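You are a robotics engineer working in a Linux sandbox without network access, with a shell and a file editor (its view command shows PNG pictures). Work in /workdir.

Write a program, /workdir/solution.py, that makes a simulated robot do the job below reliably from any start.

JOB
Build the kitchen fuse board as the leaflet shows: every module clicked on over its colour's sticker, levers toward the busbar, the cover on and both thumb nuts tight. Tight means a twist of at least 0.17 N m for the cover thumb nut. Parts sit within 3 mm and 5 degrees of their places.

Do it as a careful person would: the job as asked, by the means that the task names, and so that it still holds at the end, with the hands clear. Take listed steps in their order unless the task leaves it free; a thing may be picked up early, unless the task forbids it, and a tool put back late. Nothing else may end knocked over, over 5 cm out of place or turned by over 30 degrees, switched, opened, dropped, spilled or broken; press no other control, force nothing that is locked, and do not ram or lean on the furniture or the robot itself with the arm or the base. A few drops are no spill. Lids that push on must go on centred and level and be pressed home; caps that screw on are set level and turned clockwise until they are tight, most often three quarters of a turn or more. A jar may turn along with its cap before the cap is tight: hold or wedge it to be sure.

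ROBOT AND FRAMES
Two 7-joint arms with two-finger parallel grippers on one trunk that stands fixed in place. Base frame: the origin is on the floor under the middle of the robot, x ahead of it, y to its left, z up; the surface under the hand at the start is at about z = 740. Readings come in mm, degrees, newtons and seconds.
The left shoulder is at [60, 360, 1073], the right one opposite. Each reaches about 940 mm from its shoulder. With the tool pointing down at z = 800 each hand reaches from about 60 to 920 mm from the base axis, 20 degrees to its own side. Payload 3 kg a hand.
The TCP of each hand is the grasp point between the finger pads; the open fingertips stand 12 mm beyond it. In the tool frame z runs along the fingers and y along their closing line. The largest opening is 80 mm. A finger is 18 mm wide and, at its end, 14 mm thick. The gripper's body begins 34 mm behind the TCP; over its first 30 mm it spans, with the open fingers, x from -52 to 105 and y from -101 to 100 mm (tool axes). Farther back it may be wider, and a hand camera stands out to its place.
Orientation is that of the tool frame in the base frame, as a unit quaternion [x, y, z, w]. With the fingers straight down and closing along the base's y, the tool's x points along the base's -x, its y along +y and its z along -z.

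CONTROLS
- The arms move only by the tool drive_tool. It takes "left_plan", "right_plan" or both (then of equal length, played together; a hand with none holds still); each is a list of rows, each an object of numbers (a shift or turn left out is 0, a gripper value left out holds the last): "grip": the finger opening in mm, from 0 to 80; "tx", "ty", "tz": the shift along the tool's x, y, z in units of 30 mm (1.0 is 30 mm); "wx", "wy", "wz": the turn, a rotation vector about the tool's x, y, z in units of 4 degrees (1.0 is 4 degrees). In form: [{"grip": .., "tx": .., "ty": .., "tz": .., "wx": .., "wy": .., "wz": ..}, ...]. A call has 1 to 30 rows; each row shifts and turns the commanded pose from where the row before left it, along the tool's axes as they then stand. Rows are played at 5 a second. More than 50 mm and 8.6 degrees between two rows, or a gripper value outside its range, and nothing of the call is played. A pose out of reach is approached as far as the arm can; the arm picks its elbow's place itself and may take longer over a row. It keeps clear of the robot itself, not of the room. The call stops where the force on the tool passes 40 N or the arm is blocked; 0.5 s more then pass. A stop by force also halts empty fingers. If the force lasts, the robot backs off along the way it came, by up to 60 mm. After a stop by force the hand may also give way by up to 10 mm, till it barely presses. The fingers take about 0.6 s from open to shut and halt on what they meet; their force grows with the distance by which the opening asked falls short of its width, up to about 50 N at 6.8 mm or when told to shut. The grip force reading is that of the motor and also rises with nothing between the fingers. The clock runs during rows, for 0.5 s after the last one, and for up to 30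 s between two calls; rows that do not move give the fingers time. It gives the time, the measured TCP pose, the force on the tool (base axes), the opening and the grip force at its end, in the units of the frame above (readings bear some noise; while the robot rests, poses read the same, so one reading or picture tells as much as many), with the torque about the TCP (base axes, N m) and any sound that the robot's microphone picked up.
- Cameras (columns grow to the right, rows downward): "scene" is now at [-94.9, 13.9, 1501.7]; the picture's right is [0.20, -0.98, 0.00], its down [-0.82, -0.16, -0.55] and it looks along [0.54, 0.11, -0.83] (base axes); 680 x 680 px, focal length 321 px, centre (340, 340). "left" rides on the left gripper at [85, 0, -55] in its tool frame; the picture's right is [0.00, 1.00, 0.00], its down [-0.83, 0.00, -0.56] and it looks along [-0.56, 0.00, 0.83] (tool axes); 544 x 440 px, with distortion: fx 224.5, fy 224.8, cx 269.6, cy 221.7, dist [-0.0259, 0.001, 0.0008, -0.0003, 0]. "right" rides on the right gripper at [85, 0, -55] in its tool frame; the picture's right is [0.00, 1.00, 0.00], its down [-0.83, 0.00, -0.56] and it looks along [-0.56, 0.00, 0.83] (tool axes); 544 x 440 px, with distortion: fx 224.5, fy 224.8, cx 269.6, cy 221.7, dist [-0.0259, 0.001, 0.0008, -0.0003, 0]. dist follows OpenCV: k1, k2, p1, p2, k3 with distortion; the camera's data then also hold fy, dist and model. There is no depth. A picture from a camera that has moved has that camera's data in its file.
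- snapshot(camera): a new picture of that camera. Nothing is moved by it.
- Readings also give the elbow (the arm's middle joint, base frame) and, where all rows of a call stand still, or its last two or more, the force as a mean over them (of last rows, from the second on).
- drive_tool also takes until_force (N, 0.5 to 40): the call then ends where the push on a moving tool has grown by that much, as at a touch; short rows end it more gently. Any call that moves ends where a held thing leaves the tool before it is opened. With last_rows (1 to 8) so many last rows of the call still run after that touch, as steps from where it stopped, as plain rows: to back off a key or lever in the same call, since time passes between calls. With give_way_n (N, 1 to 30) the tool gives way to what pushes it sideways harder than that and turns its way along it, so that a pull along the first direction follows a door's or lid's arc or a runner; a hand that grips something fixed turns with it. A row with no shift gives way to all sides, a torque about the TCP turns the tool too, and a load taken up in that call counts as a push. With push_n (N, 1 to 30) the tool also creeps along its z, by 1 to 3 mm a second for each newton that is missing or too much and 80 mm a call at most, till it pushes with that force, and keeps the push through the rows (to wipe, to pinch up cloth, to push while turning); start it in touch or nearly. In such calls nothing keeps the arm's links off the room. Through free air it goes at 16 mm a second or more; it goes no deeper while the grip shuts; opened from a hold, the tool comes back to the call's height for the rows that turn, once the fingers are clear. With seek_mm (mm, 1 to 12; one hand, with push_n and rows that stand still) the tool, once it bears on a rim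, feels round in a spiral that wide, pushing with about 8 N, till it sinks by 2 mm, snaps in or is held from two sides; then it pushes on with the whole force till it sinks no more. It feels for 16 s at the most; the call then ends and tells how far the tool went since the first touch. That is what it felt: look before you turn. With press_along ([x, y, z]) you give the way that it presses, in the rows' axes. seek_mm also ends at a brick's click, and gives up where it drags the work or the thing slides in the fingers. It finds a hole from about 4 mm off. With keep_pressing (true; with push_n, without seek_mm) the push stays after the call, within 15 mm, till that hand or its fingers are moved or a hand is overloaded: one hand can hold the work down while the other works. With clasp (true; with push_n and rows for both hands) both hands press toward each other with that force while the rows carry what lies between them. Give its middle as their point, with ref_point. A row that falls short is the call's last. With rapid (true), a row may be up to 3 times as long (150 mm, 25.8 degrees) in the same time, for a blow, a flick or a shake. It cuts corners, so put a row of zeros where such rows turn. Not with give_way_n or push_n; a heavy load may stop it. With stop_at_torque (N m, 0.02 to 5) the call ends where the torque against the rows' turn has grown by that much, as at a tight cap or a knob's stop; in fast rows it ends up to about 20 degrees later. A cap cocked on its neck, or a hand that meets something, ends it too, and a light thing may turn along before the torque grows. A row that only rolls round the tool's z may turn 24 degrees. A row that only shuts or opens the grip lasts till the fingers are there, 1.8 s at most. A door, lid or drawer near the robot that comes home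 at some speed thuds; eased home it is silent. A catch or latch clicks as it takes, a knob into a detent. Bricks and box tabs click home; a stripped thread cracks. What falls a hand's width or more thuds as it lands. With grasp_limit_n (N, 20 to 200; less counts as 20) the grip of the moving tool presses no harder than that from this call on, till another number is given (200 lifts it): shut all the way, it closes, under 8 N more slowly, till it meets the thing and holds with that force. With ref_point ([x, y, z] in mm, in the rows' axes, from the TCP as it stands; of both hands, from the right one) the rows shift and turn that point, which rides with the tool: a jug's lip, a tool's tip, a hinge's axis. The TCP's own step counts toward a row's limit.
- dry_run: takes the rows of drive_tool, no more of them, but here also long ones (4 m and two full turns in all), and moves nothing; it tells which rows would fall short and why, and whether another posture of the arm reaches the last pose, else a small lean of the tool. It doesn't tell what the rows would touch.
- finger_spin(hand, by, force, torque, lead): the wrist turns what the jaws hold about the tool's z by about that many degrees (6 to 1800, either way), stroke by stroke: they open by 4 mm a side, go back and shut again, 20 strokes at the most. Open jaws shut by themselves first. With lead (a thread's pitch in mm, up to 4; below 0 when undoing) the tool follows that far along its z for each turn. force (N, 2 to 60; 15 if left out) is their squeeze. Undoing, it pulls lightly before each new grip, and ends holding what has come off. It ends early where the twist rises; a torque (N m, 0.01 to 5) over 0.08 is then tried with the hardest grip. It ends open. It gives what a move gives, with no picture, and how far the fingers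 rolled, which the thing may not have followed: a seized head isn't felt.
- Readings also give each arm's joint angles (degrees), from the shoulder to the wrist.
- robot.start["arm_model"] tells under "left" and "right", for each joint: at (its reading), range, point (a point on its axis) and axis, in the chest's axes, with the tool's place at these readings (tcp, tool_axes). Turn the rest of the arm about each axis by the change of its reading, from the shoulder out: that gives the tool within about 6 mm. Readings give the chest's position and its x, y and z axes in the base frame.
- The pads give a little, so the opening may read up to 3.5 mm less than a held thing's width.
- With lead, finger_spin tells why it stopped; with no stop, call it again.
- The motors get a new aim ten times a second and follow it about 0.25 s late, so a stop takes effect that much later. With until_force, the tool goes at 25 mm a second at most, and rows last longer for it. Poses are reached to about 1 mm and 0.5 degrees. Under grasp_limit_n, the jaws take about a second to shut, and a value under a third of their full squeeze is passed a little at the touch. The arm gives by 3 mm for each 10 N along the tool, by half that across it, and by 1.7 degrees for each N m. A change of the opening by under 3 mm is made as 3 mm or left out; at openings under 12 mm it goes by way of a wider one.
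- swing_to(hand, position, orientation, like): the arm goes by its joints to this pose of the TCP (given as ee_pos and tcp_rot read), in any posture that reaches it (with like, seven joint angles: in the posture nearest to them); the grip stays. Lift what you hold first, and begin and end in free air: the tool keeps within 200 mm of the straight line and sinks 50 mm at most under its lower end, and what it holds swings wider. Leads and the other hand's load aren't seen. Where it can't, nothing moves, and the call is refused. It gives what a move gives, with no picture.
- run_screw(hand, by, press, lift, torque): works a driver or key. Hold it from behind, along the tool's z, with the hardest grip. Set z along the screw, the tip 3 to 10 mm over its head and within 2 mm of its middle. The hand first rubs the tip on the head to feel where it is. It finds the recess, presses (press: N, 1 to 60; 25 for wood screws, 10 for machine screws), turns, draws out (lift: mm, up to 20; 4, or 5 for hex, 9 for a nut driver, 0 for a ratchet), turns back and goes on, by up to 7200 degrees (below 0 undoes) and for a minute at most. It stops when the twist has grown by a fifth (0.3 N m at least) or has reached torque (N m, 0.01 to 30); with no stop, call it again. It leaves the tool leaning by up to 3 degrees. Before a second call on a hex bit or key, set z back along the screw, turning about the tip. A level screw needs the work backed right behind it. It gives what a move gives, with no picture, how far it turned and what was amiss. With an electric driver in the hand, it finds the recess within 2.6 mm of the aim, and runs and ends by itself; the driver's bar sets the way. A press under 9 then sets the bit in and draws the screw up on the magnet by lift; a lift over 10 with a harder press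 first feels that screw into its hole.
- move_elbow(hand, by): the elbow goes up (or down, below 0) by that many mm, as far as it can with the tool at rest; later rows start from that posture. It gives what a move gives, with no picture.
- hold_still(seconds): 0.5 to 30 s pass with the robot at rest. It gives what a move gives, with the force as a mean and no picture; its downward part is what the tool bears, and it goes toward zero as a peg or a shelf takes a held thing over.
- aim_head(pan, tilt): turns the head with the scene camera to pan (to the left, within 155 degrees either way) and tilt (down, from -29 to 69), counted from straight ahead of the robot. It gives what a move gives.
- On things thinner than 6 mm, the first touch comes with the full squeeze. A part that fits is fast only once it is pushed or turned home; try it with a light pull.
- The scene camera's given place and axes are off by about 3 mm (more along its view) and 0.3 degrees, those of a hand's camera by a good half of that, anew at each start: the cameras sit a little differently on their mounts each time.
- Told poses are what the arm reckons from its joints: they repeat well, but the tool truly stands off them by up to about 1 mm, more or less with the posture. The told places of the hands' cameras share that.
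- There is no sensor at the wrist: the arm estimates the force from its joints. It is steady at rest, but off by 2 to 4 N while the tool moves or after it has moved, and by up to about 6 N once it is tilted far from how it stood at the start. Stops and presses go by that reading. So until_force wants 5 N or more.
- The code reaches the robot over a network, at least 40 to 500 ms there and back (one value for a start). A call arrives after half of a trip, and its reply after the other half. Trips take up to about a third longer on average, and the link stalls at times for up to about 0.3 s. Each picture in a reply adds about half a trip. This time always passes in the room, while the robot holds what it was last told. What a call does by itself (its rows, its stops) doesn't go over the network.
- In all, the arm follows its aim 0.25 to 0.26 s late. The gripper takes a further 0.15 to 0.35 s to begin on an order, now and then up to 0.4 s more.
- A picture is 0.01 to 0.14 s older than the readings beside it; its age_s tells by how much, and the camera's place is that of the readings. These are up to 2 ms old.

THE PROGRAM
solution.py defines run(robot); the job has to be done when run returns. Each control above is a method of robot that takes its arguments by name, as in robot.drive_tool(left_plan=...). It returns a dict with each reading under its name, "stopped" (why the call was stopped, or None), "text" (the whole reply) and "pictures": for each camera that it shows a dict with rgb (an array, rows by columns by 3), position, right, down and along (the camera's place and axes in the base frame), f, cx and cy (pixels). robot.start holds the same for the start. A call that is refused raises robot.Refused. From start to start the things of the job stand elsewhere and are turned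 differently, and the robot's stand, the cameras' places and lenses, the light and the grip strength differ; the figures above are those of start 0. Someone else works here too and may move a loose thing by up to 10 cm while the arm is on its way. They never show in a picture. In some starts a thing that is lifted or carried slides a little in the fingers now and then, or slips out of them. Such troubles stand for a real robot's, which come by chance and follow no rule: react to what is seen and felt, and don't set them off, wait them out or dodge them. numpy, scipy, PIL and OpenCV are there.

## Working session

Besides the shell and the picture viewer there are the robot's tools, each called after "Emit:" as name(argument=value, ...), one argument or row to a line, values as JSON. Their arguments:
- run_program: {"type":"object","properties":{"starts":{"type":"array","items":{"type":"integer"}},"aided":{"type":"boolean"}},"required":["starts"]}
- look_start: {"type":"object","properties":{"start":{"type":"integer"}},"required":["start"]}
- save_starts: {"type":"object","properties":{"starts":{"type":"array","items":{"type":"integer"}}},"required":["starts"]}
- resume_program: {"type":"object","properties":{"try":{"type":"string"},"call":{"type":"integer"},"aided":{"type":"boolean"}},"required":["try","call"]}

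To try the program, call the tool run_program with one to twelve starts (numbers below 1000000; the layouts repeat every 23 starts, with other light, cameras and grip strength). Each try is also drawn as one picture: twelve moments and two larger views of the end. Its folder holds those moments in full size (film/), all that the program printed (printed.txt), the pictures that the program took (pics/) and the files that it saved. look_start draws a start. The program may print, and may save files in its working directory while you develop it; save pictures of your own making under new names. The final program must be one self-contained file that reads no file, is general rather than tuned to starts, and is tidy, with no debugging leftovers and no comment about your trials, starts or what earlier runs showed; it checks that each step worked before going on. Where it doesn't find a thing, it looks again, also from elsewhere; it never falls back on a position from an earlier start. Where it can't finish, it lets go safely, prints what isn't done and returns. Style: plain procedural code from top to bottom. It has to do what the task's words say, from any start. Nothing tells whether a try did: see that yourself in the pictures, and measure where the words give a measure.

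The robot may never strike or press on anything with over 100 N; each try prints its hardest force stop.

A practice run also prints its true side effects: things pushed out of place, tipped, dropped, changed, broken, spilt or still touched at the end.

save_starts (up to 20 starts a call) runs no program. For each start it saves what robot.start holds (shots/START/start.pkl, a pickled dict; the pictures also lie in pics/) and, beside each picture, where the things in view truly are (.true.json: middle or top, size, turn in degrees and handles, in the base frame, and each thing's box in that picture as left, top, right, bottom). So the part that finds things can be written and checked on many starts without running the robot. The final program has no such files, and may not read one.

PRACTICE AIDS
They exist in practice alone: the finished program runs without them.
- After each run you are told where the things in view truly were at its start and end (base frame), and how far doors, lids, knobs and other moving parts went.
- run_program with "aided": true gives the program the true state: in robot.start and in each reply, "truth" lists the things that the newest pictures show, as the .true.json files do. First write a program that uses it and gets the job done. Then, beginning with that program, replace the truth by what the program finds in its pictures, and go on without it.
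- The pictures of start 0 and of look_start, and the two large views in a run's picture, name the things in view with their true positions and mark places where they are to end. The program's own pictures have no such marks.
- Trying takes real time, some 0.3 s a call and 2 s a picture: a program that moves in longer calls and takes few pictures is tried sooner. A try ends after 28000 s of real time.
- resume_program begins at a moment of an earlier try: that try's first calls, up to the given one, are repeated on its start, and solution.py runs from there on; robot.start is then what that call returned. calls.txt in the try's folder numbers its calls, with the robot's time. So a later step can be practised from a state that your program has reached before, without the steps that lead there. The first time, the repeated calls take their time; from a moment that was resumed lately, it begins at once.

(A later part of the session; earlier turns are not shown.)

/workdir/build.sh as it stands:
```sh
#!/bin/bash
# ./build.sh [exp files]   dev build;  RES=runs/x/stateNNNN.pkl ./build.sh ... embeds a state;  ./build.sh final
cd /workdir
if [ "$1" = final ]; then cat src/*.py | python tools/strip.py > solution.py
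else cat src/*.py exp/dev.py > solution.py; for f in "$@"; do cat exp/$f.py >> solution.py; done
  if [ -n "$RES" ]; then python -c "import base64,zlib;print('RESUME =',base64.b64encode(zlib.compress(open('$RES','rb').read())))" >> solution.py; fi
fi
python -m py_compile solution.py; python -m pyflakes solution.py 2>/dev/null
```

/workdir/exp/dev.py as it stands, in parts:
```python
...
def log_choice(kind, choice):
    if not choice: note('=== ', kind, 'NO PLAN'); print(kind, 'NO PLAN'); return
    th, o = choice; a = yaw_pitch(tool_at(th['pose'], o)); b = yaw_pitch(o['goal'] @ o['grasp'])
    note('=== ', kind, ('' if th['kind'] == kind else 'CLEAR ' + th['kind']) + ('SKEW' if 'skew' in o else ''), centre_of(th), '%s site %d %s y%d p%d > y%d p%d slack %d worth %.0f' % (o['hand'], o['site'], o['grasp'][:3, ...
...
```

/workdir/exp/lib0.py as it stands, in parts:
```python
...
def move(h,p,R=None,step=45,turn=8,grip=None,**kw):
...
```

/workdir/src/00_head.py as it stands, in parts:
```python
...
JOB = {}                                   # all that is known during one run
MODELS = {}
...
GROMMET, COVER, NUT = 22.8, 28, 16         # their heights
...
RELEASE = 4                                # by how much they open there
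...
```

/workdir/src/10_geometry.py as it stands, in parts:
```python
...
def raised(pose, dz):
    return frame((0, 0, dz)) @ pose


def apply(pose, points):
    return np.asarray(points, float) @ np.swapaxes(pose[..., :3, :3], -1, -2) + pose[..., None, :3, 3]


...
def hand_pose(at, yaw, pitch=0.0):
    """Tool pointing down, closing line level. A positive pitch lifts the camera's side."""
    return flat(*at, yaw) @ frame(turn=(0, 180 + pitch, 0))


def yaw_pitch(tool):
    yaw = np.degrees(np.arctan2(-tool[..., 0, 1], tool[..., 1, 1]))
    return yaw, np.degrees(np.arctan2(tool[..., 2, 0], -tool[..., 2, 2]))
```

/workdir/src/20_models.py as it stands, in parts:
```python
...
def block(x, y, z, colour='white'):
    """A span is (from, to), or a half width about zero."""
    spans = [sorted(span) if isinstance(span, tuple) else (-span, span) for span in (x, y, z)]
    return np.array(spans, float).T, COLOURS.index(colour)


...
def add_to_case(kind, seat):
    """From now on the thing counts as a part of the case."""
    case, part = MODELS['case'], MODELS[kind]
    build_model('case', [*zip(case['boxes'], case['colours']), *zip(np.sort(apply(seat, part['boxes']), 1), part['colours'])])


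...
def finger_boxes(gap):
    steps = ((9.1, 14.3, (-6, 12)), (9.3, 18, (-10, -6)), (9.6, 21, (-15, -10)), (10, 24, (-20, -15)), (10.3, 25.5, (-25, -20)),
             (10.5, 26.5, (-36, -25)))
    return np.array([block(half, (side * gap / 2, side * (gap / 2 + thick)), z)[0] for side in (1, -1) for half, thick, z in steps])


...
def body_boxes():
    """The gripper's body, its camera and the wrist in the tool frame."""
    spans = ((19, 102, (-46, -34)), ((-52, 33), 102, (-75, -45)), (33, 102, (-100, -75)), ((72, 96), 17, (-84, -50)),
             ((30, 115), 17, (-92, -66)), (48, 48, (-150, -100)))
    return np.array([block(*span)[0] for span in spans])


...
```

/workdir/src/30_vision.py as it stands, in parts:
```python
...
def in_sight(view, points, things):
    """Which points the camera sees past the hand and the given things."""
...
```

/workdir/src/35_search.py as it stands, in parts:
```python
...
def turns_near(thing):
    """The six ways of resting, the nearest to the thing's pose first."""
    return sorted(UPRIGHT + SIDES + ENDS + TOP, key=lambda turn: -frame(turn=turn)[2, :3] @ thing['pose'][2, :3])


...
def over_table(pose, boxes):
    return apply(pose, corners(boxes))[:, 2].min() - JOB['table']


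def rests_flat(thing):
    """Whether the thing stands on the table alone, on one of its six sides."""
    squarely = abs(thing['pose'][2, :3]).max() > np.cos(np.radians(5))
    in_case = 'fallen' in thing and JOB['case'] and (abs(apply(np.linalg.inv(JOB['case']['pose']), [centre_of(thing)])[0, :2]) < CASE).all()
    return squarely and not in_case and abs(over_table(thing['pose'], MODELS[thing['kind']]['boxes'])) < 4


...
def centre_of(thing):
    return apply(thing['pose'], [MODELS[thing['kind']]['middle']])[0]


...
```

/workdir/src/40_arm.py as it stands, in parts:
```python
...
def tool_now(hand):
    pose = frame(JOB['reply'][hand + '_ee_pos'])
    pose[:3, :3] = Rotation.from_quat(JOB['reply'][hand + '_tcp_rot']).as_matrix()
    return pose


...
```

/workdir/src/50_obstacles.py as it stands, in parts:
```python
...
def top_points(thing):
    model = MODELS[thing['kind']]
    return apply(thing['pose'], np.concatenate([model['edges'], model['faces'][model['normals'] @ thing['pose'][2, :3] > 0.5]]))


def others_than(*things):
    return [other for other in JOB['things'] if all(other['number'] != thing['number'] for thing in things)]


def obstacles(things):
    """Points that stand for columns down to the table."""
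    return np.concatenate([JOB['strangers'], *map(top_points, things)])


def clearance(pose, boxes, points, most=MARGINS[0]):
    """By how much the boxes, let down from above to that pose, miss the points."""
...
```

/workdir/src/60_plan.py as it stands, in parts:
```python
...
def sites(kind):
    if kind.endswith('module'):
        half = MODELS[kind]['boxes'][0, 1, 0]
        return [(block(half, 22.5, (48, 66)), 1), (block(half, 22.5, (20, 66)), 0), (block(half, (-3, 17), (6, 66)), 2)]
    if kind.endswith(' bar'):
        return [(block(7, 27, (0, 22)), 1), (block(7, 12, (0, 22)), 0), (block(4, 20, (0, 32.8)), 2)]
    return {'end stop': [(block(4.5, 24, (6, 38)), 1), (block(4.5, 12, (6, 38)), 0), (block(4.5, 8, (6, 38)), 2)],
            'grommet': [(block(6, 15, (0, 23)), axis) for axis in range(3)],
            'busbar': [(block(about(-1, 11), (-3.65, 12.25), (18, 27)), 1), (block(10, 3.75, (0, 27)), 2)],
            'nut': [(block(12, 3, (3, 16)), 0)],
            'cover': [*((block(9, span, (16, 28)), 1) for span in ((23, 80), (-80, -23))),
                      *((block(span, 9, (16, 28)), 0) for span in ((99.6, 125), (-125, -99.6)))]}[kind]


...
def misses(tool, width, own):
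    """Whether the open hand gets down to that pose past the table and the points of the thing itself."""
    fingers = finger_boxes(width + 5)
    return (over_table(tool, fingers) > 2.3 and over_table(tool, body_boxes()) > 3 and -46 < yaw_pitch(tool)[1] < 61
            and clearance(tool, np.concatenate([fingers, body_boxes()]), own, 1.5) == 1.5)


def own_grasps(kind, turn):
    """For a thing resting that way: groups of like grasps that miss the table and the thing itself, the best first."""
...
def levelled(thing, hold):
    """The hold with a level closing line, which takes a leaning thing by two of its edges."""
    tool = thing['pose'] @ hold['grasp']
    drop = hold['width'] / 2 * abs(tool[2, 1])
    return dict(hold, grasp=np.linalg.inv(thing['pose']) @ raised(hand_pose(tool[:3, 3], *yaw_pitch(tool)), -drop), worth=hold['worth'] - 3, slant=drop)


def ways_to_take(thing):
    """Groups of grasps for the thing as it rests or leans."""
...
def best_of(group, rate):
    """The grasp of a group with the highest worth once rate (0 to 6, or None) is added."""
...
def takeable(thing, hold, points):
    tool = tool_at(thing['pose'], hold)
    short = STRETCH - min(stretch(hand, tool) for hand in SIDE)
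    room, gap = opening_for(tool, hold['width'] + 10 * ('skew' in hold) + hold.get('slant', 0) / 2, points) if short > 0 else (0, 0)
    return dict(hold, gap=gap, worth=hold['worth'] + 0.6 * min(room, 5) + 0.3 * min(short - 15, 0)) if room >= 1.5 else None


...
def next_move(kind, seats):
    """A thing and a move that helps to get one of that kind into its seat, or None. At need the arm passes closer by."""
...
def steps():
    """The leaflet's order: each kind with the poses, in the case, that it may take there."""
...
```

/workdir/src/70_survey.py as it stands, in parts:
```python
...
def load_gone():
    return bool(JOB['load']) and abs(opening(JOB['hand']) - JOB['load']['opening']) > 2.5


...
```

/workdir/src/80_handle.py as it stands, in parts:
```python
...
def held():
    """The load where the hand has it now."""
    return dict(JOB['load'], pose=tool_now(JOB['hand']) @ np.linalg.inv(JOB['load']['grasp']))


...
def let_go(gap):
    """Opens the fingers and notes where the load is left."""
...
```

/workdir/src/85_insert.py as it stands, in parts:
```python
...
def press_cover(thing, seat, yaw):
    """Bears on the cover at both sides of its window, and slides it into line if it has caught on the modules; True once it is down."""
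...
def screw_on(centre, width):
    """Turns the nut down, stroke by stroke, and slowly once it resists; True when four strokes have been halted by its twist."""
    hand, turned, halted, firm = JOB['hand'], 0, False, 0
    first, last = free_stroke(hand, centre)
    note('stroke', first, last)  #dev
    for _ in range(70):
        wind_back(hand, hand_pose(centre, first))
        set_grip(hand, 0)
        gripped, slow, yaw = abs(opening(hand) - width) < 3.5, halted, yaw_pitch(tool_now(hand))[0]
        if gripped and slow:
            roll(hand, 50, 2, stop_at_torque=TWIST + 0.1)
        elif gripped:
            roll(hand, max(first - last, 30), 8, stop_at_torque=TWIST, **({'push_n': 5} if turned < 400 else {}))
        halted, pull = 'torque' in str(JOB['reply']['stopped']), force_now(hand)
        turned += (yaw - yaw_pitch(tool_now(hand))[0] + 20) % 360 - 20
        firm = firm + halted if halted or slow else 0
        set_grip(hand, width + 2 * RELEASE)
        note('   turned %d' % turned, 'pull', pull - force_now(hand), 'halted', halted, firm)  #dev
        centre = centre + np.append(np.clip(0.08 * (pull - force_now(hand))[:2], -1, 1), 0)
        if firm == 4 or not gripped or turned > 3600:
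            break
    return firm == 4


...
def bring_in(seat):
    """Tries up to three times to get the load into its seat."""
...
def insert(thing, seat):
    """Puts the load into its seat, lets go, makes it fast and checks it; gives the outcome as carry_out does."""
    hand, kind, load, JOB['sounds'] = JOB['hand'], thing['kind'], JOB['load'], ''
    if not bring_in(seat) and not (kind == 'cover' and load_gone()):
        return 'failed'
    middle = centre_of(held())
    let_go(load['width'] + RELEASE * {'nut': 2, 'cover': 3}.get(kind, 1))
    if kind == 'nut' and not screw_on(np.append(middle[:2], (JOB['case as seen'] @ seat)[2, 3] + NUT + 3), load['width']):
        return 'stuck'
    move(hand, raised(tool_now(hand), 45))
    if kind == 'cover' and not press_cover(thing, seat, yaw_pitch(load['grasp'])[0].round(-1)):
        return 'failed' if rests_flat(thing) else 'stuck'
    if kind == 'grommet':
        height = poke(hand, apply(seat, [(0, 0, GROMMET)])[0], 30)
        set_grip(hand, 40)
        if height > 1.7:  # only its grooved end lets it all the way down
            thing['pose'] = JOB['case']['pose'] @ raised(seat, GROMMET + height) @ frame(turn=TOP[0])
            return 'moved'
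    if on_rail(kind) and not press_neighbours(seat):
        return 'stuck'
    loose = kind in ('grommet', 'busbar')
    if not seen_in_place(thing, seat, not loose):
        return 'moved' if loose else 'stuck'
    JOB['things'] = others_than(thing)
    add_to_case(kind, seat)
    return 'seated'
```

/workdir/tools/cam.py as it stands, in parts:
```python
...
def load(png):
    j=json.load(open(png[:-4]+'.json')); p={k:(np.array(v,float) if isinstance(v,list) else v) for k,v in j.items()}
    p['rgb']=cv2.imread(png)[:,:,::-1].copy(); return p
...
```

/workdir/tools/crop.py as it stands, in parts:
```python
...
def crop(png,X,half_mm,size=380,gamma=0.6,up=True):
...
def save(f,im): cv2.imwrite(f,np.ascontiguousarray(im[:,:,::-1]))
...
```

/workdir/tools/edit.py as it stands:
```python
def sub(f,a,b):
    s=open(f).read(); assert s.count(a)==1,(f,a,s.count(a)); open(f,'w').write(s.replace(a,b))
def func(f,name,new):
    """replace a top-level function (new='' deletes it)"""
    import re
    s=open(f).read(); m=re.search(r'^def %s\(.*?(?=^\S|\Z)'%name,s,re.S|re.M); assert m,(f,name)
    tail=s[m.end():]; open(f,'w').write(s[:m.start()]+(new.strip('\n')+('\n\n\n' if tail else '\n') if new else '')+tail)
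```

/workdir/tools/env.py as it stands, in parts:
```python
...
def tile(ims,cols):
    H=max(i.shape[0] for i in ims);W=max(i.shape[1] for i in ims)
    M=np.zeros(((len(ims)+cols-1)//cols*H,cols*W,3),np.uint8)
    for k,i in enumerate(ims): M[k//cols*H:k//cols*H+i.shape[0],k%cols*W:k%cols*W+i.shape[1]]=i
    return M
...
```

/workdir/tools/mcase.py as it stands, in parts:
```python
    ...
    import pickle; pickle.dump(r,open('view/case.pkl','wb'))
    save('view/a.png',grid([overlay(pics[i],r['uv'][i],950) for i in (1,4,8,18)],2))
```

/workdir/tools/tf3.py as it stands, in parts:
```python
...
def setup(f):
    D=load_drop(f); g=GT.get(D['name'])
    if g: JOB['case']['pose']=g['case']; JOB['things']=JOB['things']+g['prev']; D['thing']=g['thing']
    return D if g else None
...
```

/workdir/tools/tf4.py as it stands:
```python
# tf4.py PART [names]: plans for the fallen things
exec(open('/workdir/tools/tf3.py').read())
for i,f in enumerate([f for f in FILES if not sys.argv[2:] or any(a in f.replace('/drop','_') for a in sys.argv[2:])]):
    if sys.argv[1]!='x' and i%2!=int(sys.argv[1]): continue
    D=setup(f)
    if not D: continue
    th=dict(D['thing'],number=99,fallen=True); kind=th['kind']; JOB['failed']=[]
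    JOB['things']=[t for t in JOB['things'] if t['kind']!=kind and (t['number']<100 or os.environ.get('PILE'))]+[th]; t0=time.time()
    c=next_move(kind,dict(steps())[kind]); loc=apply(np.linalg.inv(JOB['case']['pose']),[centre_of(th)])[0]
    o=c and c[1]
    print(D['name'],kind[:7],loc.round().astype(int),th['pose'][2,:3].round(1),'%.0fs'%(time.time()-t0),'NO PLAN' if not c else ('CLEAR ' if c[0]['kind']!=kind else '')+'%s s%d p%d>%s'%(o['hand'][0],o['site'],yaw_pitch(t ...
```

```bash
cd /workdir; export OMP_NUM_THREADS=1; cat src/20_models.py | sed -n 1,177p
```

```text
# ---------------------------------------------------------------- what the things look like
# Each thing is a set of coloured blocks in its own frame: z up from its foot, as it stands in the board.

def block(x, y, z, colour='white'):
    """A span is (from, to), or a half width about zero."""
    spans = [sorted(span) if isinstance(span, tuple) else (-span, span) for span in (x, y, z)]
    return np.array(spans, float).T, COLOURS.index(colour)


def about(middle, half):
    return middle - half, middle + half


def case_blocks():
    blocks = [block(125, 80, (0, 3)), block(125, (-80, -77), (0, 30)), block(125, (77, 80), (0, 10)),
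              block(112.3, 17.5, (3, 11.3), 'grey')]
    blocks += [block(about(x, 1.5), 80, (0, 30)) for x in (-123.5, 123.5)]
    blocks += [block(span, (77, 80), (0, 30)) for span in ((-125, -64), (-40, -12), (12, 40), (64, 125))]
    blocks += [block(about(x, units * 9 - 1.5), (-4.9, 17.35), (11, 11.6), colour) for colour, x, units in RAIL]
    blocks += [block(about(x, 6.9), (-13.4, -8.45), (11, 11.6), 'dark') for x in range(-100, 101, 25)]
    for side in (1, -1):
        for x, y in SOCKETS.values():
            blocks += [block(about(x, 27.4), about(y + side * 8.7, 1), (3, 9.4), 'dark'),
                       block(about(x + side * 29, 1.3), about(y, 7.6), (3, 9.4), 'dark')]
        blocks += [block(about(BUSBAR[0] + side * 50, 5.7), about(BUSBAR[1] + y, 1), (3, 14), 'dark') for y in (-5.25, 5.25)]
        blocks.append(block(about(BUSBAR[0] + side * 72, 1.25), about(BUSBAR[1], 4.7), (3, 11.9), 'dark'))
    for x, y in STUDS:
        blocks += [block(about(x, 4.5), about(y, 4.5), (3, 55), 'yellow'), block(about(x, 2.7), about(y, 2.7), (55, 72), 'grey')]
    return blocks


def module_blocks(colour, units):
    half = units * 9 - 0.5
    blocks = [block(half, 40, (6, 48)), block(half, (18, 40), (0, 6)), block(half, (-40, -18), (0, 6)),
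              block(half, 22.5, (48, 66))]
    if colour != 'white':
        blocks += [block(half - 2, (-12.8, -5), (66, 73.7), colour), block(half - 0.6, (15.1, 21.2), (66, 66.3), colour),
                   block(half - 1.6, (-5, 2.8), (66, 66.3), 'dark')]
    return blocks


def bar_blocks(colour):
    return [block(6.9, 27, (0, 22), colour), block(4, 24, (22, 31), 'yellow'),
            *(block(2, about(y, 2), (31, 32.8), 'grey') for y in range(-20, 21, 8))]


def kind_blocks():
    kinds = {colour + ' module': module_blocks(colour, units) for colour, _, units in RAIL}
    kinds['case'] = case_blocks()
    kinds['cover'] = [block(125, (23, 80), (0, 28)), block(125, (-80, -23), (0, 28)), block((99.6, 125), 23, (0, 28)),
                      block((-125, -99.6), 23, (0, 28)), block(62, (38, 66), (28, 28.3), 'yellow')]
    kinds['grommet'] = [block(5.8, 11.5, (3, GROMMET), 'dark'), *(block(about(x, 1.8), 14.7, (0, GROMMET), 'dark') for x in (4, -4))]
    kinds['busbar'] = [block(69.9, 3.65, (0, 27), 'yellow')]
    kinds['busbar'] += [block(about(x, 2.4), (3.65, 12.25), (22.8, 24), 'orange') for x in range(-64, 63, 18)]
    kinds['earth bar'], kinds['neutral bar'] = bar_blocks('green'), bar_blocks('blue')
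    kinds['end stop'] = [block(4.5, 24, (6, 38), 'grey')] + [block(4.5, span, (0, 6), 'grey') for span in ((18, 24), (-24, -18))]
    kinds['nut'] = [block(x, y, (0, 16), 'dark') for x, y in ((11, 4.6), (8.4, 8.4), (4.6, 11))]
    kinds['nut'] += [block(x, y, (16, 16.3), 'yellow') for x, y in ((3, (2.8, 4.6)), (3, (-4.6, -2.8)), ((2.8, 4.6), 3), ((-4.6, -2.8), 3))]
    return kinds


def holder(points, boxes):
    """For each point the last box that holds it, or -1."""
    inside = ((points[:, None] > boxes[:, 0]) & (points[:, None] < boxes[:, 1])).all(2)
    return np.where(inside.any(1), len(boxes) - 1 - inside[:, ::-1].argmax(1), -1)


def spread(low, high, spacing):
    count = max(1, int(round((high - low) / spacing)))
    return low + (np.arange(count) + 0.5) / count * (high - low)


def edge_samples(boxes, colours, spacing):
    """Points on the edges that show, and the edges' directions."""
    points, axes = [], []
    for box in boxes:
        for axis in np.flatnonzero(box[1] - box[0] > 1.9):
            spans = [spread(box[0, k] + 0.5, box[1, k] - 0.5, spacing) if k == axis else box[:, k] for k in range(3)]
            points.append(np.stack(np.meshgrid(*spans), -1).reshape(-1, 3))
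            axes += [axis] * len(points[-1])
    points, axes, unit = np.concatenate(points), np.array(axes), np.eye(3)
    around = np.stack([holder(points + 0.1 * (a * unit[axes - 1] + b * unit[axes - 2]), boxes)
                       for a in (1, -1) for b in (1, -1)], 1)
    shows = (around >= 0).sum(1) % 2 == 1
    shows |= (around < 0).any(1) & (np.diff(np.sort(np.append(colours, -1)[around], 1)) > 0).all(1, where=[False, True, True])
    return points[shows], unit[axes[shows]]


def face_samples(boxes, colours, spacing):
    """Points on the outer faces, with their normals and colours."""
    points, normals, paints = [], [], []
    for box, colour in zip(boxes, colours):
        for axis in range(3):
            for end in (0, 1):
                spans = [box[end:end + 1, k] if k == axis else spread(box[0, k], box[1, k], spacing) for k in range(3)]
                grid = np.stack(np.meshgrid(*spans), -1).reshape(-1, 3)
                normal = np.eye(3)[axis] * (2 * end - 1)
                grid = grid[holder(grid + 0.1 * normal, boxes) < 0]
                if np.delete(box[1] - box[0], axis).min() > 1:
                    points += list(grid)
                    normals += [normal] * len(grid)
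                    paints += [colour] * len(grid)
    return np.array(points), np.array(normals), np.array(paints)


def rings_of(kind):
    """The round edges of a thing, all level: x, y, z and radius."""
    if kind.endswith('module') and kind != 'white module':
        return [(x, y, 48.1, 4) for x in ((-9, 9) if kind in ('red module', 'yellow module') else (0,)) for y in (-31, 31)]
    return {'cover': [(x, y, 28.1, 3.5) for x, y in STUDS],
            'nut': [(0, 0, 16, 12.4), (0, 0, 4, 12.4), (0, 0, 16.3, 4.5), (0, 0, 16.3, 3)]}.get(kind, [])


def ring_samples(x, y, z, radius):
    turn = np.linspace(0, 2 * np.pi, int(3 * radius) + 6, endpoint=False)
    return np.c_[x + radius * np.cos(turn), y + radius * np.sin(turn), z + 0 * turn], np.c_[-np.sin(turn), np.cos(turn), 0 * turn]


def build_model(kind, blocks):
    boxes, colours = np.array([box for box, _ in blocks]), np.array([colour for _, colour in blocks])
    size = np.ptp(boxes.reshape(-1, 3), axis=0).max()
    spacing = 5.0 if size > 200 else 3.0 if size > 60 else 2.0
    straight = [] if kind == 'nut' else [edge_samples(boxes, colours, 0.8 * spacing)]
    edges, directions = (np.concatenate(part) for part in zip(*straight, *(ring_samples(*ring) for ring in rings_of(kind))))
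    faces, normals, paints = face_samples(boxes, colours, spacing)
    MODELS[kind] = {'boxes': boxes, 'colours': colours, 'edges': edges, 'directions': directions, 'faces': faces, 'normals': normals,
                    'paints': paints, 'middle': (edges.min(0) + edges.max(0)) / 2, 'radius': np.linalg.norm(np.ptp(edges, axis=0)) / 2}


def add_to_case(kind, seat):
    """From now on the thing counts as a part of the case."""
    case, part = MODELS['case'], MODELS[kind]
    build_model('case', [*zip(case['boxes'], case['colours']), *zip(np.sort(apply(seat, part['boxes']), 1), part['colours'])])


@lru_cache(maxsize=200)
def finger_boxes(gap):
    steps = ((9.1, 14.3, (-6, 12)), (9.3, 18, (-10, -6)), (9.6, 21, (-15, -10)), (10, 24, (-20, -15)), (10.3, 25.5, (-25, -20)),
             (10.5, 26.5, (-36, -25)))
    return np.array([block(half, (side * gap / 2, side * (gap / 2 + thick)), z)[0] for side in (1, -1) for half, thick, z in steps])


@lru_cache
def body_boxes():
    """The gripper's body, its camera and the wrist in the tool frame."""
    spans = ((19, 102, (-46, -34)), ((-52, 33), 102, (-75, -45)), (33, 102, (-100, -75)), ((72, 96), 17, (-84, -50)),
             ((30, 115), 17, (-92, -66)), (48, 48, (-150, -100)))
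    return np.array([block(*span)[0] for span in spans])


def passage(points, directions, boxes):
    """Where the rays from the points enter and leave each box, in multiples of their length."""
    directions = np.where(abs(directions) < 1e-6, 1e-6, directions).astype(np.float32)
    enter, leave = np.float32(0), np.float32(np.inf)
    for k in range(3):
        low, high = ((boxes[:, end, k] - points[:, k, None]).astype(np.float32) / directions[..., k, None] for end in (0, 1))
        enter, leave = np.maximum(enter, np.minimum(low, high)), np.minimum(leave, np.maximum(low, high))
    return enter, leave


def crosses(points, directions, boxes, reach=1.0):
    """Whether the rays from the points meet any of the boxes within reach times their length."""
    enter, leave = passage(points, directions, boxes)
    return (enter < np.minimum(leave, reach)).any(1)


def grown(boxes, margin):
    return boxes + np.array([-margin, margin])[:, None]


def bounds(boxes):
    return np.array([[boxes[:, 0].min(0), boxes[:, 1].max(0)]])


def corners(boxes):
    return boxes[..., np.arange(8)[:, None] >> [0, 1, 2] & 1, [0, 1, 2]].reshape(-1, 3)
```

```bash
cd /workdir; export OMP_NUM_THREADS=1; cat > /tmp/w.py <<'E'
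exec(open('/workdir/tools/env.py').read())
JOB.update(pickle.load(open(sys.argv[1],'rb'))); JOB.setdefault('fixtures',JOB['strangers'])
done = steps()[:len(steps()) - len(JOB['to do'])]
for kind, seats in done: add_to_case(kind, seats[0])
kind,seats=JOB['to do'][0]; JOB['failed']=[]
for th in [t for t in JOB['things'] if t['kind']==kind]: print(kind,centre_of(th),th['pose'][2,:3],th['merit'],rests_flat(th))
t0=time.time(); c=next_move(kind,seats); log_choice(kind,c); print(time.time()-t0)
E
python /tmp/w.py runs/036_start26/state0236.pkl 2>&1 | tail; cat exp/dev.py
```

```text
busbar [265.42 145.25 743.45] [ 0.   -0.93  0.35] 0.32623804993951894 False
[236 0s] ===  busbar NO PLAN
busbar NO PLAN
4.188626289367676

import json, pickle, time, os
np.set_printoptions(precision=1, suppress=True, linewidth=250)
JOB['calls'] = 0
LOG = open('log.txt', 'w') if os.environ.get('OFFLINE') is None else None
RESUME = None
def note(*a):
    s = '[%d %.0fs] ' % (JOB['calls'], JOB.get('reply', {}).get('t', 0)) + ' '.join(str(x) for x in a)
    if LOG: LOG.write(s + '\n'); LOG.flush()
    else: print(s)
def extra():
    r = JOB['reply']
    return [l[:260] for l in r['text'].split('\n') if l and not l.startswith(('left_', 'right_', 'chest', 'head', 't:', 'left joints', 'right joints', 'stops so far'))]
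def log_call(control, arguments):
    JOB['calls'] += 1
    ex = extra()
    if LOG:
        h = JOB['hand']; t = tool_now(h); C = JOB['case']['pose'] if JOB.get('case') else np.eye(4)
        with open('trace.txt', 'a') as f:
            f.write('%d %s %s %s %s F %s T %s op %s %s %s\n' % (JOB['calls'], control[:5], h[0], (np.linalg.inv(C) @ t)[:3, 3], np.round(yaw_pitch(t), 1), force_now(h) @ C[:3, :3],
                    (100 * np.array(JOB['reply'][h + '_wrist_torque']) @ C[:3, :3]).round(), opening(h), 'STOP' if JOB['reply']['stopped'] else '', [l for l in ex if l.startswith('heard')] or ''))
    ex = [l.split('; the commanded')[0] for l in ex if 'changed by as much as was asked' not in l]
    if ex: note('   !', control, {k: v for k, v in arguments.items() if k in ('until_force', 'push_n', 'seek_mm')} or '', ex)
def shot(name, view, things, others=()):
    s = 2
    im = cv2.resize((255 * (view['image'][:400] / 255) ** .75).astype(np.uint8), None, fx=s, fy=s, interpolation=cv2.INTER_CUBIC)
    for k, t in enumerate(things):
        P = apply(t['pose'], MODELS[t['kind']]['edges'])
        for q in (project(view, P[showing_edges(view, t, others)])[0] + .5) * s - .5:
            cv2.circle(im, (int(q[0] * 16), int(q[1] * 16)), 10, ((255, 0, 0), (0, 255, 255))[k % 2], -1, cv2.LINE_AA, 4)
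    cv2.imwrite('v%04d_%s.jpg' % (JOB['calls'], name), im[:, :, ::-1])
def log_fit(tag, view, start, fitted, around, colour):
    ax = view['tool'][:3, :3] if tag == 'load' else np.eye(3)
    note('  fit', tag, start['kind'], 'shift', (centre_of(fitted) - centre_of(start)) @ ax, 'turn', rotation_vector(fitted['pose'] @ np.linalg.inv(start['pose'])) @ ax,
         'sharp %.2f n %d' % (fitted['sharpness'], fitted['samples']), np.round(colour, 2).tolist() or '')
    cv2.imwrite('i%04d.png' % JOB['calls'], view['image'][:, :, ::-1])
    with open('fits.pkl', 'ab') as f:
        pickle.dump({'call': JOB['calls'], 'tag': tag, 'kind': start['kind'], 'start': start['pose'], 'pose': fitted['pose'], 'left': len(JOB['to do']),
                     'view': {k: view[k] for k in ('focal', 'centre', 'hand', 'gap', 'tool', 'camera')}, 'around': [{'kind': t['kind'], 'pose': t['pose']} for t in around]}, f)
def log_survey(views):
    JOB.pop('debug', None)
    if JOB['surveys'] > 1:
        keep = [dict({k: v[k] for k in ('focal', 'centre', 'hand', 'gap', 'tool', 'camera')}, image=cv2.imencode('.png', v['image'])[1]) for v in views]
        pickle.dump({'views': keep, 'tints': JOB['tints'], 'things': JOB['things'], 'left': len(JOB['to do'])}, open('survey%04d.pkl' % JOB['calls'], 'wb'))
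    note('survey:', '; '.join('%s %s %s %.2f' % (t['kind'], centre_of(t)[:2].round().astype(int), ('up' if turn_of(t) in UPRIGHT else turn_of(t)) if rests_flat(t) else 'ASKEW %s' % t['pose'][2, :3].round(2).tolist(), t['merit']) for t in JOB['things']))
    missing = [k for k, _ in JOB['to do']]
    for t in JOB['things']:
        if t['kind'] in missing: missing.remove(t['kind'])
    if missing or JOB['surveys'] > 1: print('survey', JOB['calls'], missing or '', [t['kind'] for t in JOB['things'] if not rests_flat(t)] or '')
def log_choice(kind, choice):
    if not choice: note('=== ', kind, 'NO PLAN'); print(kind, 'NO PLAN'); return
    th, o = choice; a = yaw_pitch(tool_at(th['pose'], o)); b = yaw_pitch(o['goal'] @ o['grasp'])
    note('=== ', kind, ('' if th['kind'] == kind else 'CLEAR ' + th['kind']) + ('SKEW' if 'skew' in o else ''), centre_of(th), '%s site %d %s y%d p%d > y%d p%d slack %d worth %.0f' % (o['hand'], o['site'], o['grasp'][:3, 3].round(1), *np.round(a), *np.round(b), o['gap'] - o['width'], o['worth']), 'SEAT' if 'seat' in o else 'to %s' % o['goal'][:2, 3])
def checkpoint(choice=None):
    state = {k: v for k, v in JOB.items() if k not in ('robot', 'reply')}; state['doubted'] = choice
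    pickle.dump(state, open('state%04d.pkl' % JOB['calls'], 'wb'))
    note('checkpoint', JOB['to do'][0][0] if JOB['to do'] else '', 'cpu %.0f' % time.process_time())
def resumed(robot):
    if RESUME is None: return False
    import base64, zlib
    JOB.update(pickle.loads(zlib.decompress(base64.b64decode(RESUME))), robot=robot, reply=robot.start)
    for kind, blocks in kind_blocks().items(): build_model(kind, blocks)
    done = steps()[:len(steps()) - len(JOB['to do'])]
    for kind, seats in done: add_to_case(kind, seats[0])
    JOB['to do'] = steps()[len(done):]; JOB.setdefault('surveys', 1); JOB.setdefault('failed', []); JOB.setdefault('leeway', 0); JOB.setdefault('fixtures', JOB['strangers'])
    if JOB.get('doubted'): survey(JOB.pop('doubted'))
    return True
def rep(tag, goal=None):
    h = JOB['hand']; r = JOB['reply']; t = tool_now(h); C = JOB['case']['pose'][:3, :3]
    note('##', tag, 'off', (t[:3, 3] - goal[:3, 3]) @ C, 'turn', rotation_vector(t @ np.linalg.inv(goal)) @ C, 'F', np.array(r[h + '_contact_force']) @ C, 'op', r[h + '_opening'])
SHOTS = []
def log_look(p, hand):
    JOB['calls'] += 1
    if not JOB['tints']:
        SHOTS.append(dict(p, hand=hand, tcp=JOB['reply'][hand + '_ee_pos'], gap=opening(hand)))
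        if len(SHOTS) == 2 * len(SURVEY):
            pickle.dump(SHOTS, open('survey.pkl', 'wb')); SHOTS.clear()
```

```bash
cd /workdir; export OMP_NUM_THREADS=1; cat >> /tmp/w.py <<'E'
pts=obstacles(others_than(th))
own=top_points(th)
for turn in turns_near(th)[:3]:
  for g in own_grasps(kind,turn):
    if abs((th['pose']@g[0]['grasp'])[2,1])>.5: continue
    L=[levelled(th,h) for h in g]
    print(turn,g[0]['site'],np.round(yaw_pitch(th['pose']@L[0]['grasp'])),len(g),'over',np.round(sorted({round(over_table(th['pose']@h['grasp'],finger_boxes(30)),1) for h in L}),1),sum(misses(th['pose']@h['grasp'],h['width']+h['slant']/2,own) for h in L))
E
python /tmp/w.py runs/036_start26/state0236.pkl 2>&1 | tail -n 30; cat tools/slips.py; python tools/slips.py 'runs/03[56]*' | tail -n 40
```

```text
busbar NO PLAN
4.483501672744751
(-90, 0, 0) 1 [54. -0.] 50 over [-7.3 -7.2 -4.5 -4.4 -2.6 -2.5 -0.7  1.6  1.7] 0
(-90, 0, 0) 1 [54.  8.] 41 over [-5.6 -5.5 -3.7 -1.8  0.5] 0
(-90, 0, 0) 1 [54. -8.] 41 over [-5.6 -3.7 -1.9 -1.8  0.5] 0
(-90, 0, 0) 1 [54. 16.] 41 over [-6.5 -6.4 -4.6 -2.7 -0.4] 0
(-90, 0, 0) 1 [ 54. -16.] 41 over [-6.5 -6.4 -4.6 -2.7 -0.4] 0
(-90, 0, 0) 1 [54. 25.] 41 over [-7.1 -5.3 -5.2 -3.4 -1.1 -1. ] 0
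(-90, 0, 0) 1 [ 54. -25.] 41 over [-7.2 -7.1 -5.3 -3.4 -1.1 -1. ] 0
(-90, 0, 0) 1 [ 54. -30.] 41 over [-7.4 -7.3 -5.5 -3.6 -1.3] 0
(-90, 0, 0) 1 [ 54. -35.] 40 over [-7.5 -7.4 -5.6 -3.7 -1.4] 0
(-90, 0, 0) 1 [54. 38.] 42 over [-7.5 -5.6 -3.8 -3.7 -1.4] 0
(-90, 0, 0) 1 [54. 50.] 7 over [-7.1 -5.2 -3.3 -1. ] 0
(-90, 0, 0) 1 [-126.    0.] 50 over [-7.3 -7.2 -4.5 -4.4 -2.6 -2.5 -0.7  1.6  1.7] 0
(-90, 0, 0) 1 [-126.    8.] 41 over [-5.6 -3.7 -1.9 -1.8  0.5] 0
(-90, 0, 0) 1 [-126.   -8.] 41 over [-5.6 -5.5 -3.7 -1.8  0.5] 0
(-90, 0, 0) 1 [-126.   16.] 41 over [-6.5 -6.4 -4.6 -2.7 -0.4] 0
(-90, 0, 0) 1 [-126.  -16.] 41 over [-6.5 -6.4 -4.6 -2.7 -0.4] 0
(-90, 0, 0) 1 [-126.   25.] 41 over [-7.2 -7.1 -5.3 -3.4 -1.1 -1. ] 0
(-90, 0, 0) 1 [-126.  -25.] 41 over [-7.1 -5.3 -5.2 -3.4 -1.1 -1. ] 0
(-90, 0, 0) 1 [-126.  -30.] 41 over [-7.4 -7.3 -5.5 -3.6 -1.3] 0
(-90, 0, 0) 1 [-126.  -35.] 40 over [-7.5 -7.4 -5.6 -3.7 -1.4] 0
(-90, 0, 0) 1 [-126.   38.] 42 over [-7.5 -7.4 -5.6 -3.8 -3.7 -1.4] 0
(-90, 0, 0) 1 [-126.   50.] 7 over [-7.1 -5.2 -3.4 -1. ] 0
(0, -90, 0) 1 [ 54. 128.] 1 over [-37.] 0
(0, -90, 0) 1 [ 54. 140.] 28 over [-42.8 -41.  -40.9 -39.1 -37.2 -35.4 -35.3 -33.5 -33.4] 0
(0, -90, 0) 1 [ 54. 145.] 41 over [-44.  -42.2 -42.1 -40.3 -38.4 -36.5 -34.7 -34.6 -32.8 -30.9] 0
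(0, -90, 0) 1 [-126.  -52.] 17 over [-11.9 -10.   -8.1  -6.3  -4.4  -2.5] 0
(0, -90, 0) 1 [-126.  -40.] 50 over [-18.  -16.1 -14.2 -12.4 -12.3 -10.5  -8.6  -6.8  -6.7  -4.9  -3.   -1.1] 0
(0, -90, 0) 1 [-126.  -35.] 53 over [-19.8 -18.  -16.1 -14.2 -12.4 -12.3 -10.5  -8.6  -6.8  -6.7  -4.9  -3.   -1.1] 0
import glob,re,sys,numpy as np
pat=sys.argv[1:] or ['0[2-9]*']
for f in sorted(sum((glob.glob('/workdir/runs/%s/log.txt'%p) for p in pat),[])):
    d=f[:-8]
    try: T={int(l.split()[0]):l for l in open(d+'/trace.txt')}
    except Exception: continue
    L=open(f).read().split('\n'); g=None; kind=''
    pos=lambda c:np.array(re.search(r'\[([^\]]*)\]',T[c]).group(1).split(),float)
    for l in L:
        m=re.match(r'\[(\d+) (\d+)s\]',l)
        if not m: continue
        c=int(m.group(1))
        if '===' in l: kind=' '.join(l.split('===')[1].split('[')[0].split()); seat='SEAT' in l
        if 'gripped' in l: g=c; tg=int(m.group(2))
        if 'left the tool' in l and g and c in T and g in T:
            a,b=pos(g),pos(c); print(d[-11:],c,'+%d calls +%ds'%(c-g,int(m.group(2))-tg),kind[:14],'S' if seat else '-','from',a.round().astype(int),'at',b.round().astype(int),'moved %d'%np.linalg.norm(b-a),'OVER' if abs(b[0])<140 and abs(b[1])<95 else ''); g=None
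```

```bash
cd /workdir; export OMP_NUM_THREADS=1; python - <<'E'
exec(open('tools/edit.py').read())
func('src/60_plan.py','levelled','''def levelled(thing, hold):
    """The hold with a level closing line, which takes a leaning thing by two of its edges."""
    tool = thing['pose'] @ hold['grasp']
    drop, tool = hold['width'] / 2 * abs(tool[2, 1]), hand_pose(tool[:3, 3], *yaw_pitch(tool))
    tool = raised(tool, max(-drop, 2.4 - over_table(tool, finger_boxes(0))))
    return dict(hold, grasp=np.linalg.inv(thing['pose']) @ tool, worth=hold['worth'] - 3, slant=drop)
''')
E
sed -i '/^pts=obst/,$d' /tmp/w.py; cp /tmp/w.py tools/why3.py; python /tmp/w.py runs/036_start26/state0236.pkl 2>&1 | tail -n 3; python tools/slips.py '02[0-9]*' '03[56]*' | cut -c1-120
```

```text
busbar [265.42 145.25 743.45] [ 0.   -0.93  0.35] 0.32623804993951894 False
[236 0s] ===  busbar  [265.42 145.25 743.45] right site 1 [ 0.  -6.8 15.2] y54 p0 > y30 p0 slack 16 worth 20 to [324.25  93.31]
8.144479513168335
026_start48 1071 +2 calls +5s cover S from [ -71 -264   36] at [-53 -77 156] moved 222 OVER
026_start50 243 +1 calls +1s busbar S from [331 -29  28] at [332 -29  89] moved 60 
026_start50 444 +3 calls +5s earth bar - from [ 225 -218   16] at [ 236 -199   79] moved 66 
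026_start50 777 +2 calls +3s orange module S from [-108 -160   63] at [-53 -77 167] moved 144 OVER
026_start50 1178 +3 calls +5s cover S from [ -66 -163   36] at [  1  51 151] moved 252 OVER
026_start52 746 +1 calls +2s pink module S from [-190  198   65] at [-189  198  154] moved 89 
026_start52 1048 +2 calls +7s cover S from [  90 -260   38] at [ -1  49 184] moved 353 OVER
026_start54 653 +1 calls +1s blue module S from [193  41  64] at [193  41 124] moved 59 
026_start58 1087 +47 calls +82s nut S from [ 206 -176   15] at [ 88 -46  79] moved 186 OVER
035_start60 1059 +2 calls +4s end stop S from [ -78 -308   32] at [ -22 -244  111] moved 115 
035_start61 473 +2 calls +5s yellow module - from [ 192 -214   34] at [ 152 -121  137] moved 144 
035_start62 399 +2 calls +6s earth bar - from [  54 -270   17] at [ 123 -218  100] moved 119 
035_start62 631 +1 calls +1s dark module S from [-210  149   65] at [-210  150  155] moved 89 
035_start62 693 +1 calls +1s dark module - from [-189  147   61] at [-189  147  179] moved 118 
035_start63 523 +2 calls +4s yellow module - from [-134  296   30] at [ 10 180  96] moved 195 
035_start63 586 +4 calls +14s yellow module - from [-25 225  30] at [196 178 122] moved 244 
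035_start63 651 +2 calls +3s yellow module S from [226 179  65] at [157 108 126] moved 115 
035_start65 492 +1 calls +1s dark module S from [-188  179   65] at [-188  179  155] moved 89 
035_start65 731 +2 calls +3s orange module S from [-161  -26   65] at [-133  -13  164] moved 104 OVER
035_start67 244 +2 calls +7s neutral bar - from [220 -86  20] at [ 308 -130  111] moved 134 
035_start67 628 +2 calls +3s dark module S from [-206   27   66] at [-178   19  166] moved 104 
035_start71 262 +1 calls +2s neutral bar - from [ -82 -290   18] at [ -82 -290   78] moved 60 
035_start71 377 +2 calls +4s neutral bar S from [ 273 -235   23] at [123 -99 121] moved 224 
036_start25 292 +2 calls +3s neutral bar - from [180  64  17] at [139  36  78] moved 78 OVER
036_start26 191 +2 calls +2s busbar S from [ 311 -176   26] at [ 311 -176   56] moved 30 
036_start26 801 +1 calls +1s yellow module S from [ -95 -244   65] at [ -95 -244   95] moved 30 
036_start32 222 +2 calls +3s busbar S from [ 190 -178   24] at [ 152 -160   76] moved 65 
036_start33 488 +1 calls +1s yellow module - from [202 317  36] at [202 317 126] moved 89 
036_start35 728 +2 calls +5s white module S from [  69 -213   65] at [ 72 -74 167] moved 172 OVER
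```

```bash
cd /workdir; export OMP_NUM_THREADS=1; cat > tools/tf5.py <<'E'
# tf5.py names: picture + reasons
exec(open('/workdir/tools/tf3.py').read())
ims=[]
for f in [f for f in FILES if any(a in f.replace('/drop','_') for a in sys.argv[1:])]:
    D=setup(f); th=dict(D['thing'],number=99,fallen=True); kind=th['kind']; JOB['failed']=[]
    JOB['things']=[t for t in JOB['things'] if t['kind']!=kind and (t['number']<100)]+[th]
    for v in D['views'][::2]:
        im,P=crop(v,centre_of(th),300,200); E_=apply(th['pose'],MODELS[kind]['edges']); 
        for q in P(E_[in_sight(v,E_,JOB['things'])]): cv2.circle(im,(int(q[0]),int(q[1])),1,(255,0,0),-1)
        ims.append(im)
    pts=obstacles(others_than(th)); print(D['name'],kind,apply(np.linalg.inv(JOB['case']['pose']),[centre_of(th)])[0],(np.linalg.inv(JOB['case']['pose'])@th['pose'])[:3,:3].round(2).tolist())
    for g in ways_to_take(th):
        if not g: continue
        T=[th['pose']@h['grasp'] for h in g]
        print('  site',g[0]['site'],'slant' in g[0],np.round(yaw_pitch(T[0])),len(g),'body',max(clearance(t,body_boxes(),pts) for t in T),'fing',max(clearance(t,finger_boxes(g[0]['width']+6),pts) for t in T),'take',bool(best_of(g,lambda h:takeable(th,h,pts))))
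save('view/a.png',tile(ims,4))
E
python tools/tf5.py 25_0278 35_1152 | cut -c1-200 | awk '!/fing 0 /'
```

```text
25_0278 busbar [ 50.43 -60.42  16.55] [[1.0, 0.02, -0.0], [-0.02, 1.0, 0.0], [0.0, -0.0, 1.0]]
35_1152 end stop [-117.63  -34.2    32.01] [[-0.97, 0.22, 0.04], [0.0, 0.2, -0.98], [-0.22, -0.95, -0.2]]
```

View /workdir/view/a.png

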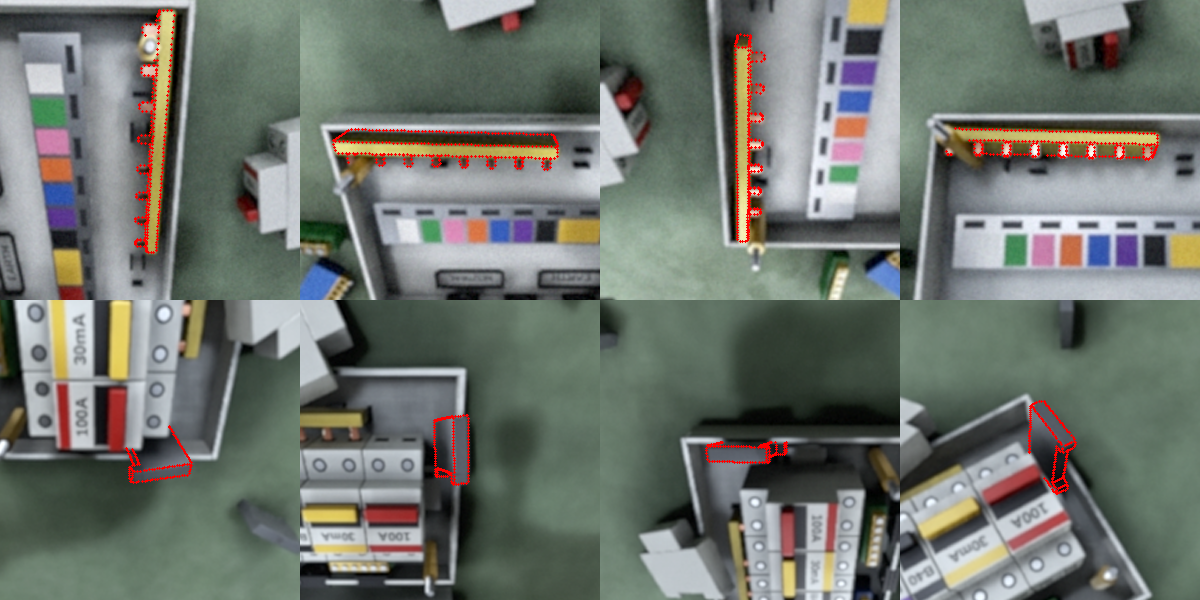

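```bash
cd /workdir; export OMP_NUM_THREADS=1; python - <<'E'
exec(open('tools/edit.py').read())
sub('src/60_plan.py',"""    return {'end stop': [(block(4.5, 24, (6, 38)), 1), (block(4.5, 12, (6, 38)), 0), (block(4.5, 8, (6, 38)), 2)],
""","""    return {'end stop': [(block(4.5, 24, (6, 38)), 1), (block(4.5, 12, (6, 38)), 0), (block(4.5, 8, (6, 38)), 2),
                         *((block(4.5, span, (0, 38)), 2) for span in ((18, 24), (-24, -18)))],
""")
sub('src/85_insert.py','''slowly once it resists; True when four strokes have been halted by its twist."""''','''slowly once it resists, until its twist has halted four strokes; gives the outcome."""''')
sub('src/85_insert.py',"    return firm == 4\n","    return 'seated' if firm == 4 else 'failed' if turned < 360 else 'stuck'\n")
sub('src/85_insert.py',"""    if not bring_in(seat) and not (kind == 'cover' and load_gone()):
        return 'failed'
    middle = centre_of(held())
    let_go(load['width'] + RELEASE * {'nut': 2, 'cover': 3}.get(kind, 1))
    if kind == 'nut' and not screw_on(np.append(middle[:2], (JOB['case as seen'] @ seat)[2, 3] + NUT + 3), load['width']):
        return 'stuck'
    move(hand, raised(tool_now(hand), 45))
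    if kind == 'cover' and not press_cover(thing, seat, yaw_pitch(load['grasp'])[0].round(-1)):
        return 'failed' if rests_flat(thing) else 'stuck'
""","""    entered, middle = bring_in(seat), centre_of(held())
    if not entered and not (kind == 'cover' and load_gone() and np.linalg.norm((middle - centre_of(JOB['case']))[:2]) < 20):
        return 'failed'
    let_go(load['width'] + RELEASE * {'nut': 2, 'cover': 3}.get(kind, 1))
    outcome = screw_on(np.append(middle[:2], (JOB['case as seen'] @ seat)[2, 3] + NUT + 3), load['width']) if kind == 'nut' else 'seated'
    move(hand, raised(tool_now(hand), 45))
    if outcome != 'seated':
        return outcome
    if kind == 'cover' and not press_cover(thing, seat, yaw_pitch(load['grasp'])[0].round(-1)):
        return 'failed'
""")
E
python tools/tf4.py x 35_1152 | tail -n 1; RES=runs/036_start26/state0194.pkl ./build.sh; sed -n 190,198p runs/036_start26/calls.txt | cut -c1-150; python - <<'E'
import pickle
S=pickle.load(open('/workdir/runs/036_start26/state0194.pkl','rb')); print(S['doubted']['kind'],S['doubted']['pose'][:3,3], 'left last' in S, S['load'])
E
```

```text
35_1152 end sto [-118  -34   32] [-0.2 -1.  -0.2] 16s l s4 p-5>(-90, 0, 0)
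190 296.1 s drive_tool
191 297.3 s swing_to
192 298.4 s drive_tool
193 299.9 s drive_tool
194 300.9 s drive_tool
195 302.7 s drive_tool
196 305.2 s swing_to
197 306.3 s drive_tool
198 306.7 s snapshot
busbar [256.94218211 150.16864088 740.        ] False None
```

Emit:
resume_program(
  try="runs/036_start26",
  call=194,
  aided=true,
)

```text
start 26: the program ran to its end; ended at 2953 s after 1479 calls; force stops 0; side effects: none; picture: runs/037_start26/film.png
truly, at the start (base frame, mm): fuse board case middle [569.0, -14.0, 776.0], turned -178.0 degrees; cable entry grommet middle [519.0, 223.0, 751.0], turned -28.0 degrees; cable entry grommet middle [241.0, -46.0, 751.0], turned -118.0 degrees; cable entry grommet middle [300.0, -34.0, 751.0], turned 13.0 degrees; yellow busbar middle [253.0, 152.0, 753.0], turned 60.0 degrees; fuse board cover middle [570.0, -207.0, 754.0], turned 180.0 degrees; red isolator middle [389.0, -269.0, 758.0], turned 105.0 degrees; yellow safety trip middle [318.0, -110.0, 758.0], turned -158.0 degrees; black hob breaker middle [792.0, -31.0, 777.0], turned -173.0 degrees; purple oven breaker middle [754.0, -221.0, 777.0], turned -172.0 degrees; blue worktop breaker middle [408.0, -159.0, 777.0], turned -179.0 degrees; orange washer breaker middle [734.0, 63.0, 777.0], turned -173.0 degrees; pink fridge breaker middle [814.0, -199.0, 777.0], turned 147.0 degrees; green lighting breaker middle [745.0, -74.0, 777.0], turned 175.0 degrees; blanking module middle [812.0, 162.0, 749.0], turned 3.0 degrees; rail end stop middle [871.0, -88.0, 759.0], turned -158.0 degrees
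truly, at the end (base frame, mm): fuse board case middle [567.0, -13.0, 776.0], turned -179.0 degrees; cable entry grommet middle [622.0, -90.0, 758.0], turned -179.0 degrees; cable entry grommet middle [569.0, -92.0, 758.0], turned 1.0 degrees; cable entry grommet middle [518.0, -93.0, 758.0], turned -179.0 degrees; fuse board cover middle [567.0, -13.0, 784.0], turned -178.0 degrees; red isolator middle [648.0, -11.0, 783.0], turned -179.0 degrees; yellow safety trip middle [612.0, -12.0, 783.0], turned -179.0 degrees; black hob breaker middle [585.0, -13.0, 783.0], turned -179.0 degrees; purple oven breaker middle [567.0, -13.0, 783.0], turned -179.0 degrees; blue worktop breaker middle [549.0, -14.0, 783.0], turned -178.0 degrees; orange washer breaker middle [532.0, -14.0, 783.0], turned -178.0 degrees; pink fridge breaker middle [514.0, -15.0, 783.0], turned -178.0 degrees; green lighting breaker middle [496.0, -15.0, 783.0], turned -178.0 degrees; blanking module middle [477.0, -15.0, 779.0], turned 1.0 degrees; cover thumb nut middle [462.0, 40.0, 806.0], turned -12.0 degrees; cover thumb nut middle [673.0, -67.0, 806.0], turned 132.0 degrees
survey 248  ['busbar']
303 busbar failed
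survey 357  
515 earth bar failed
survey 569  
757 yellow module failed
survey 811  
820 yellow module failed
survey 874  
The fuse board is built and both nuts are tight.
```

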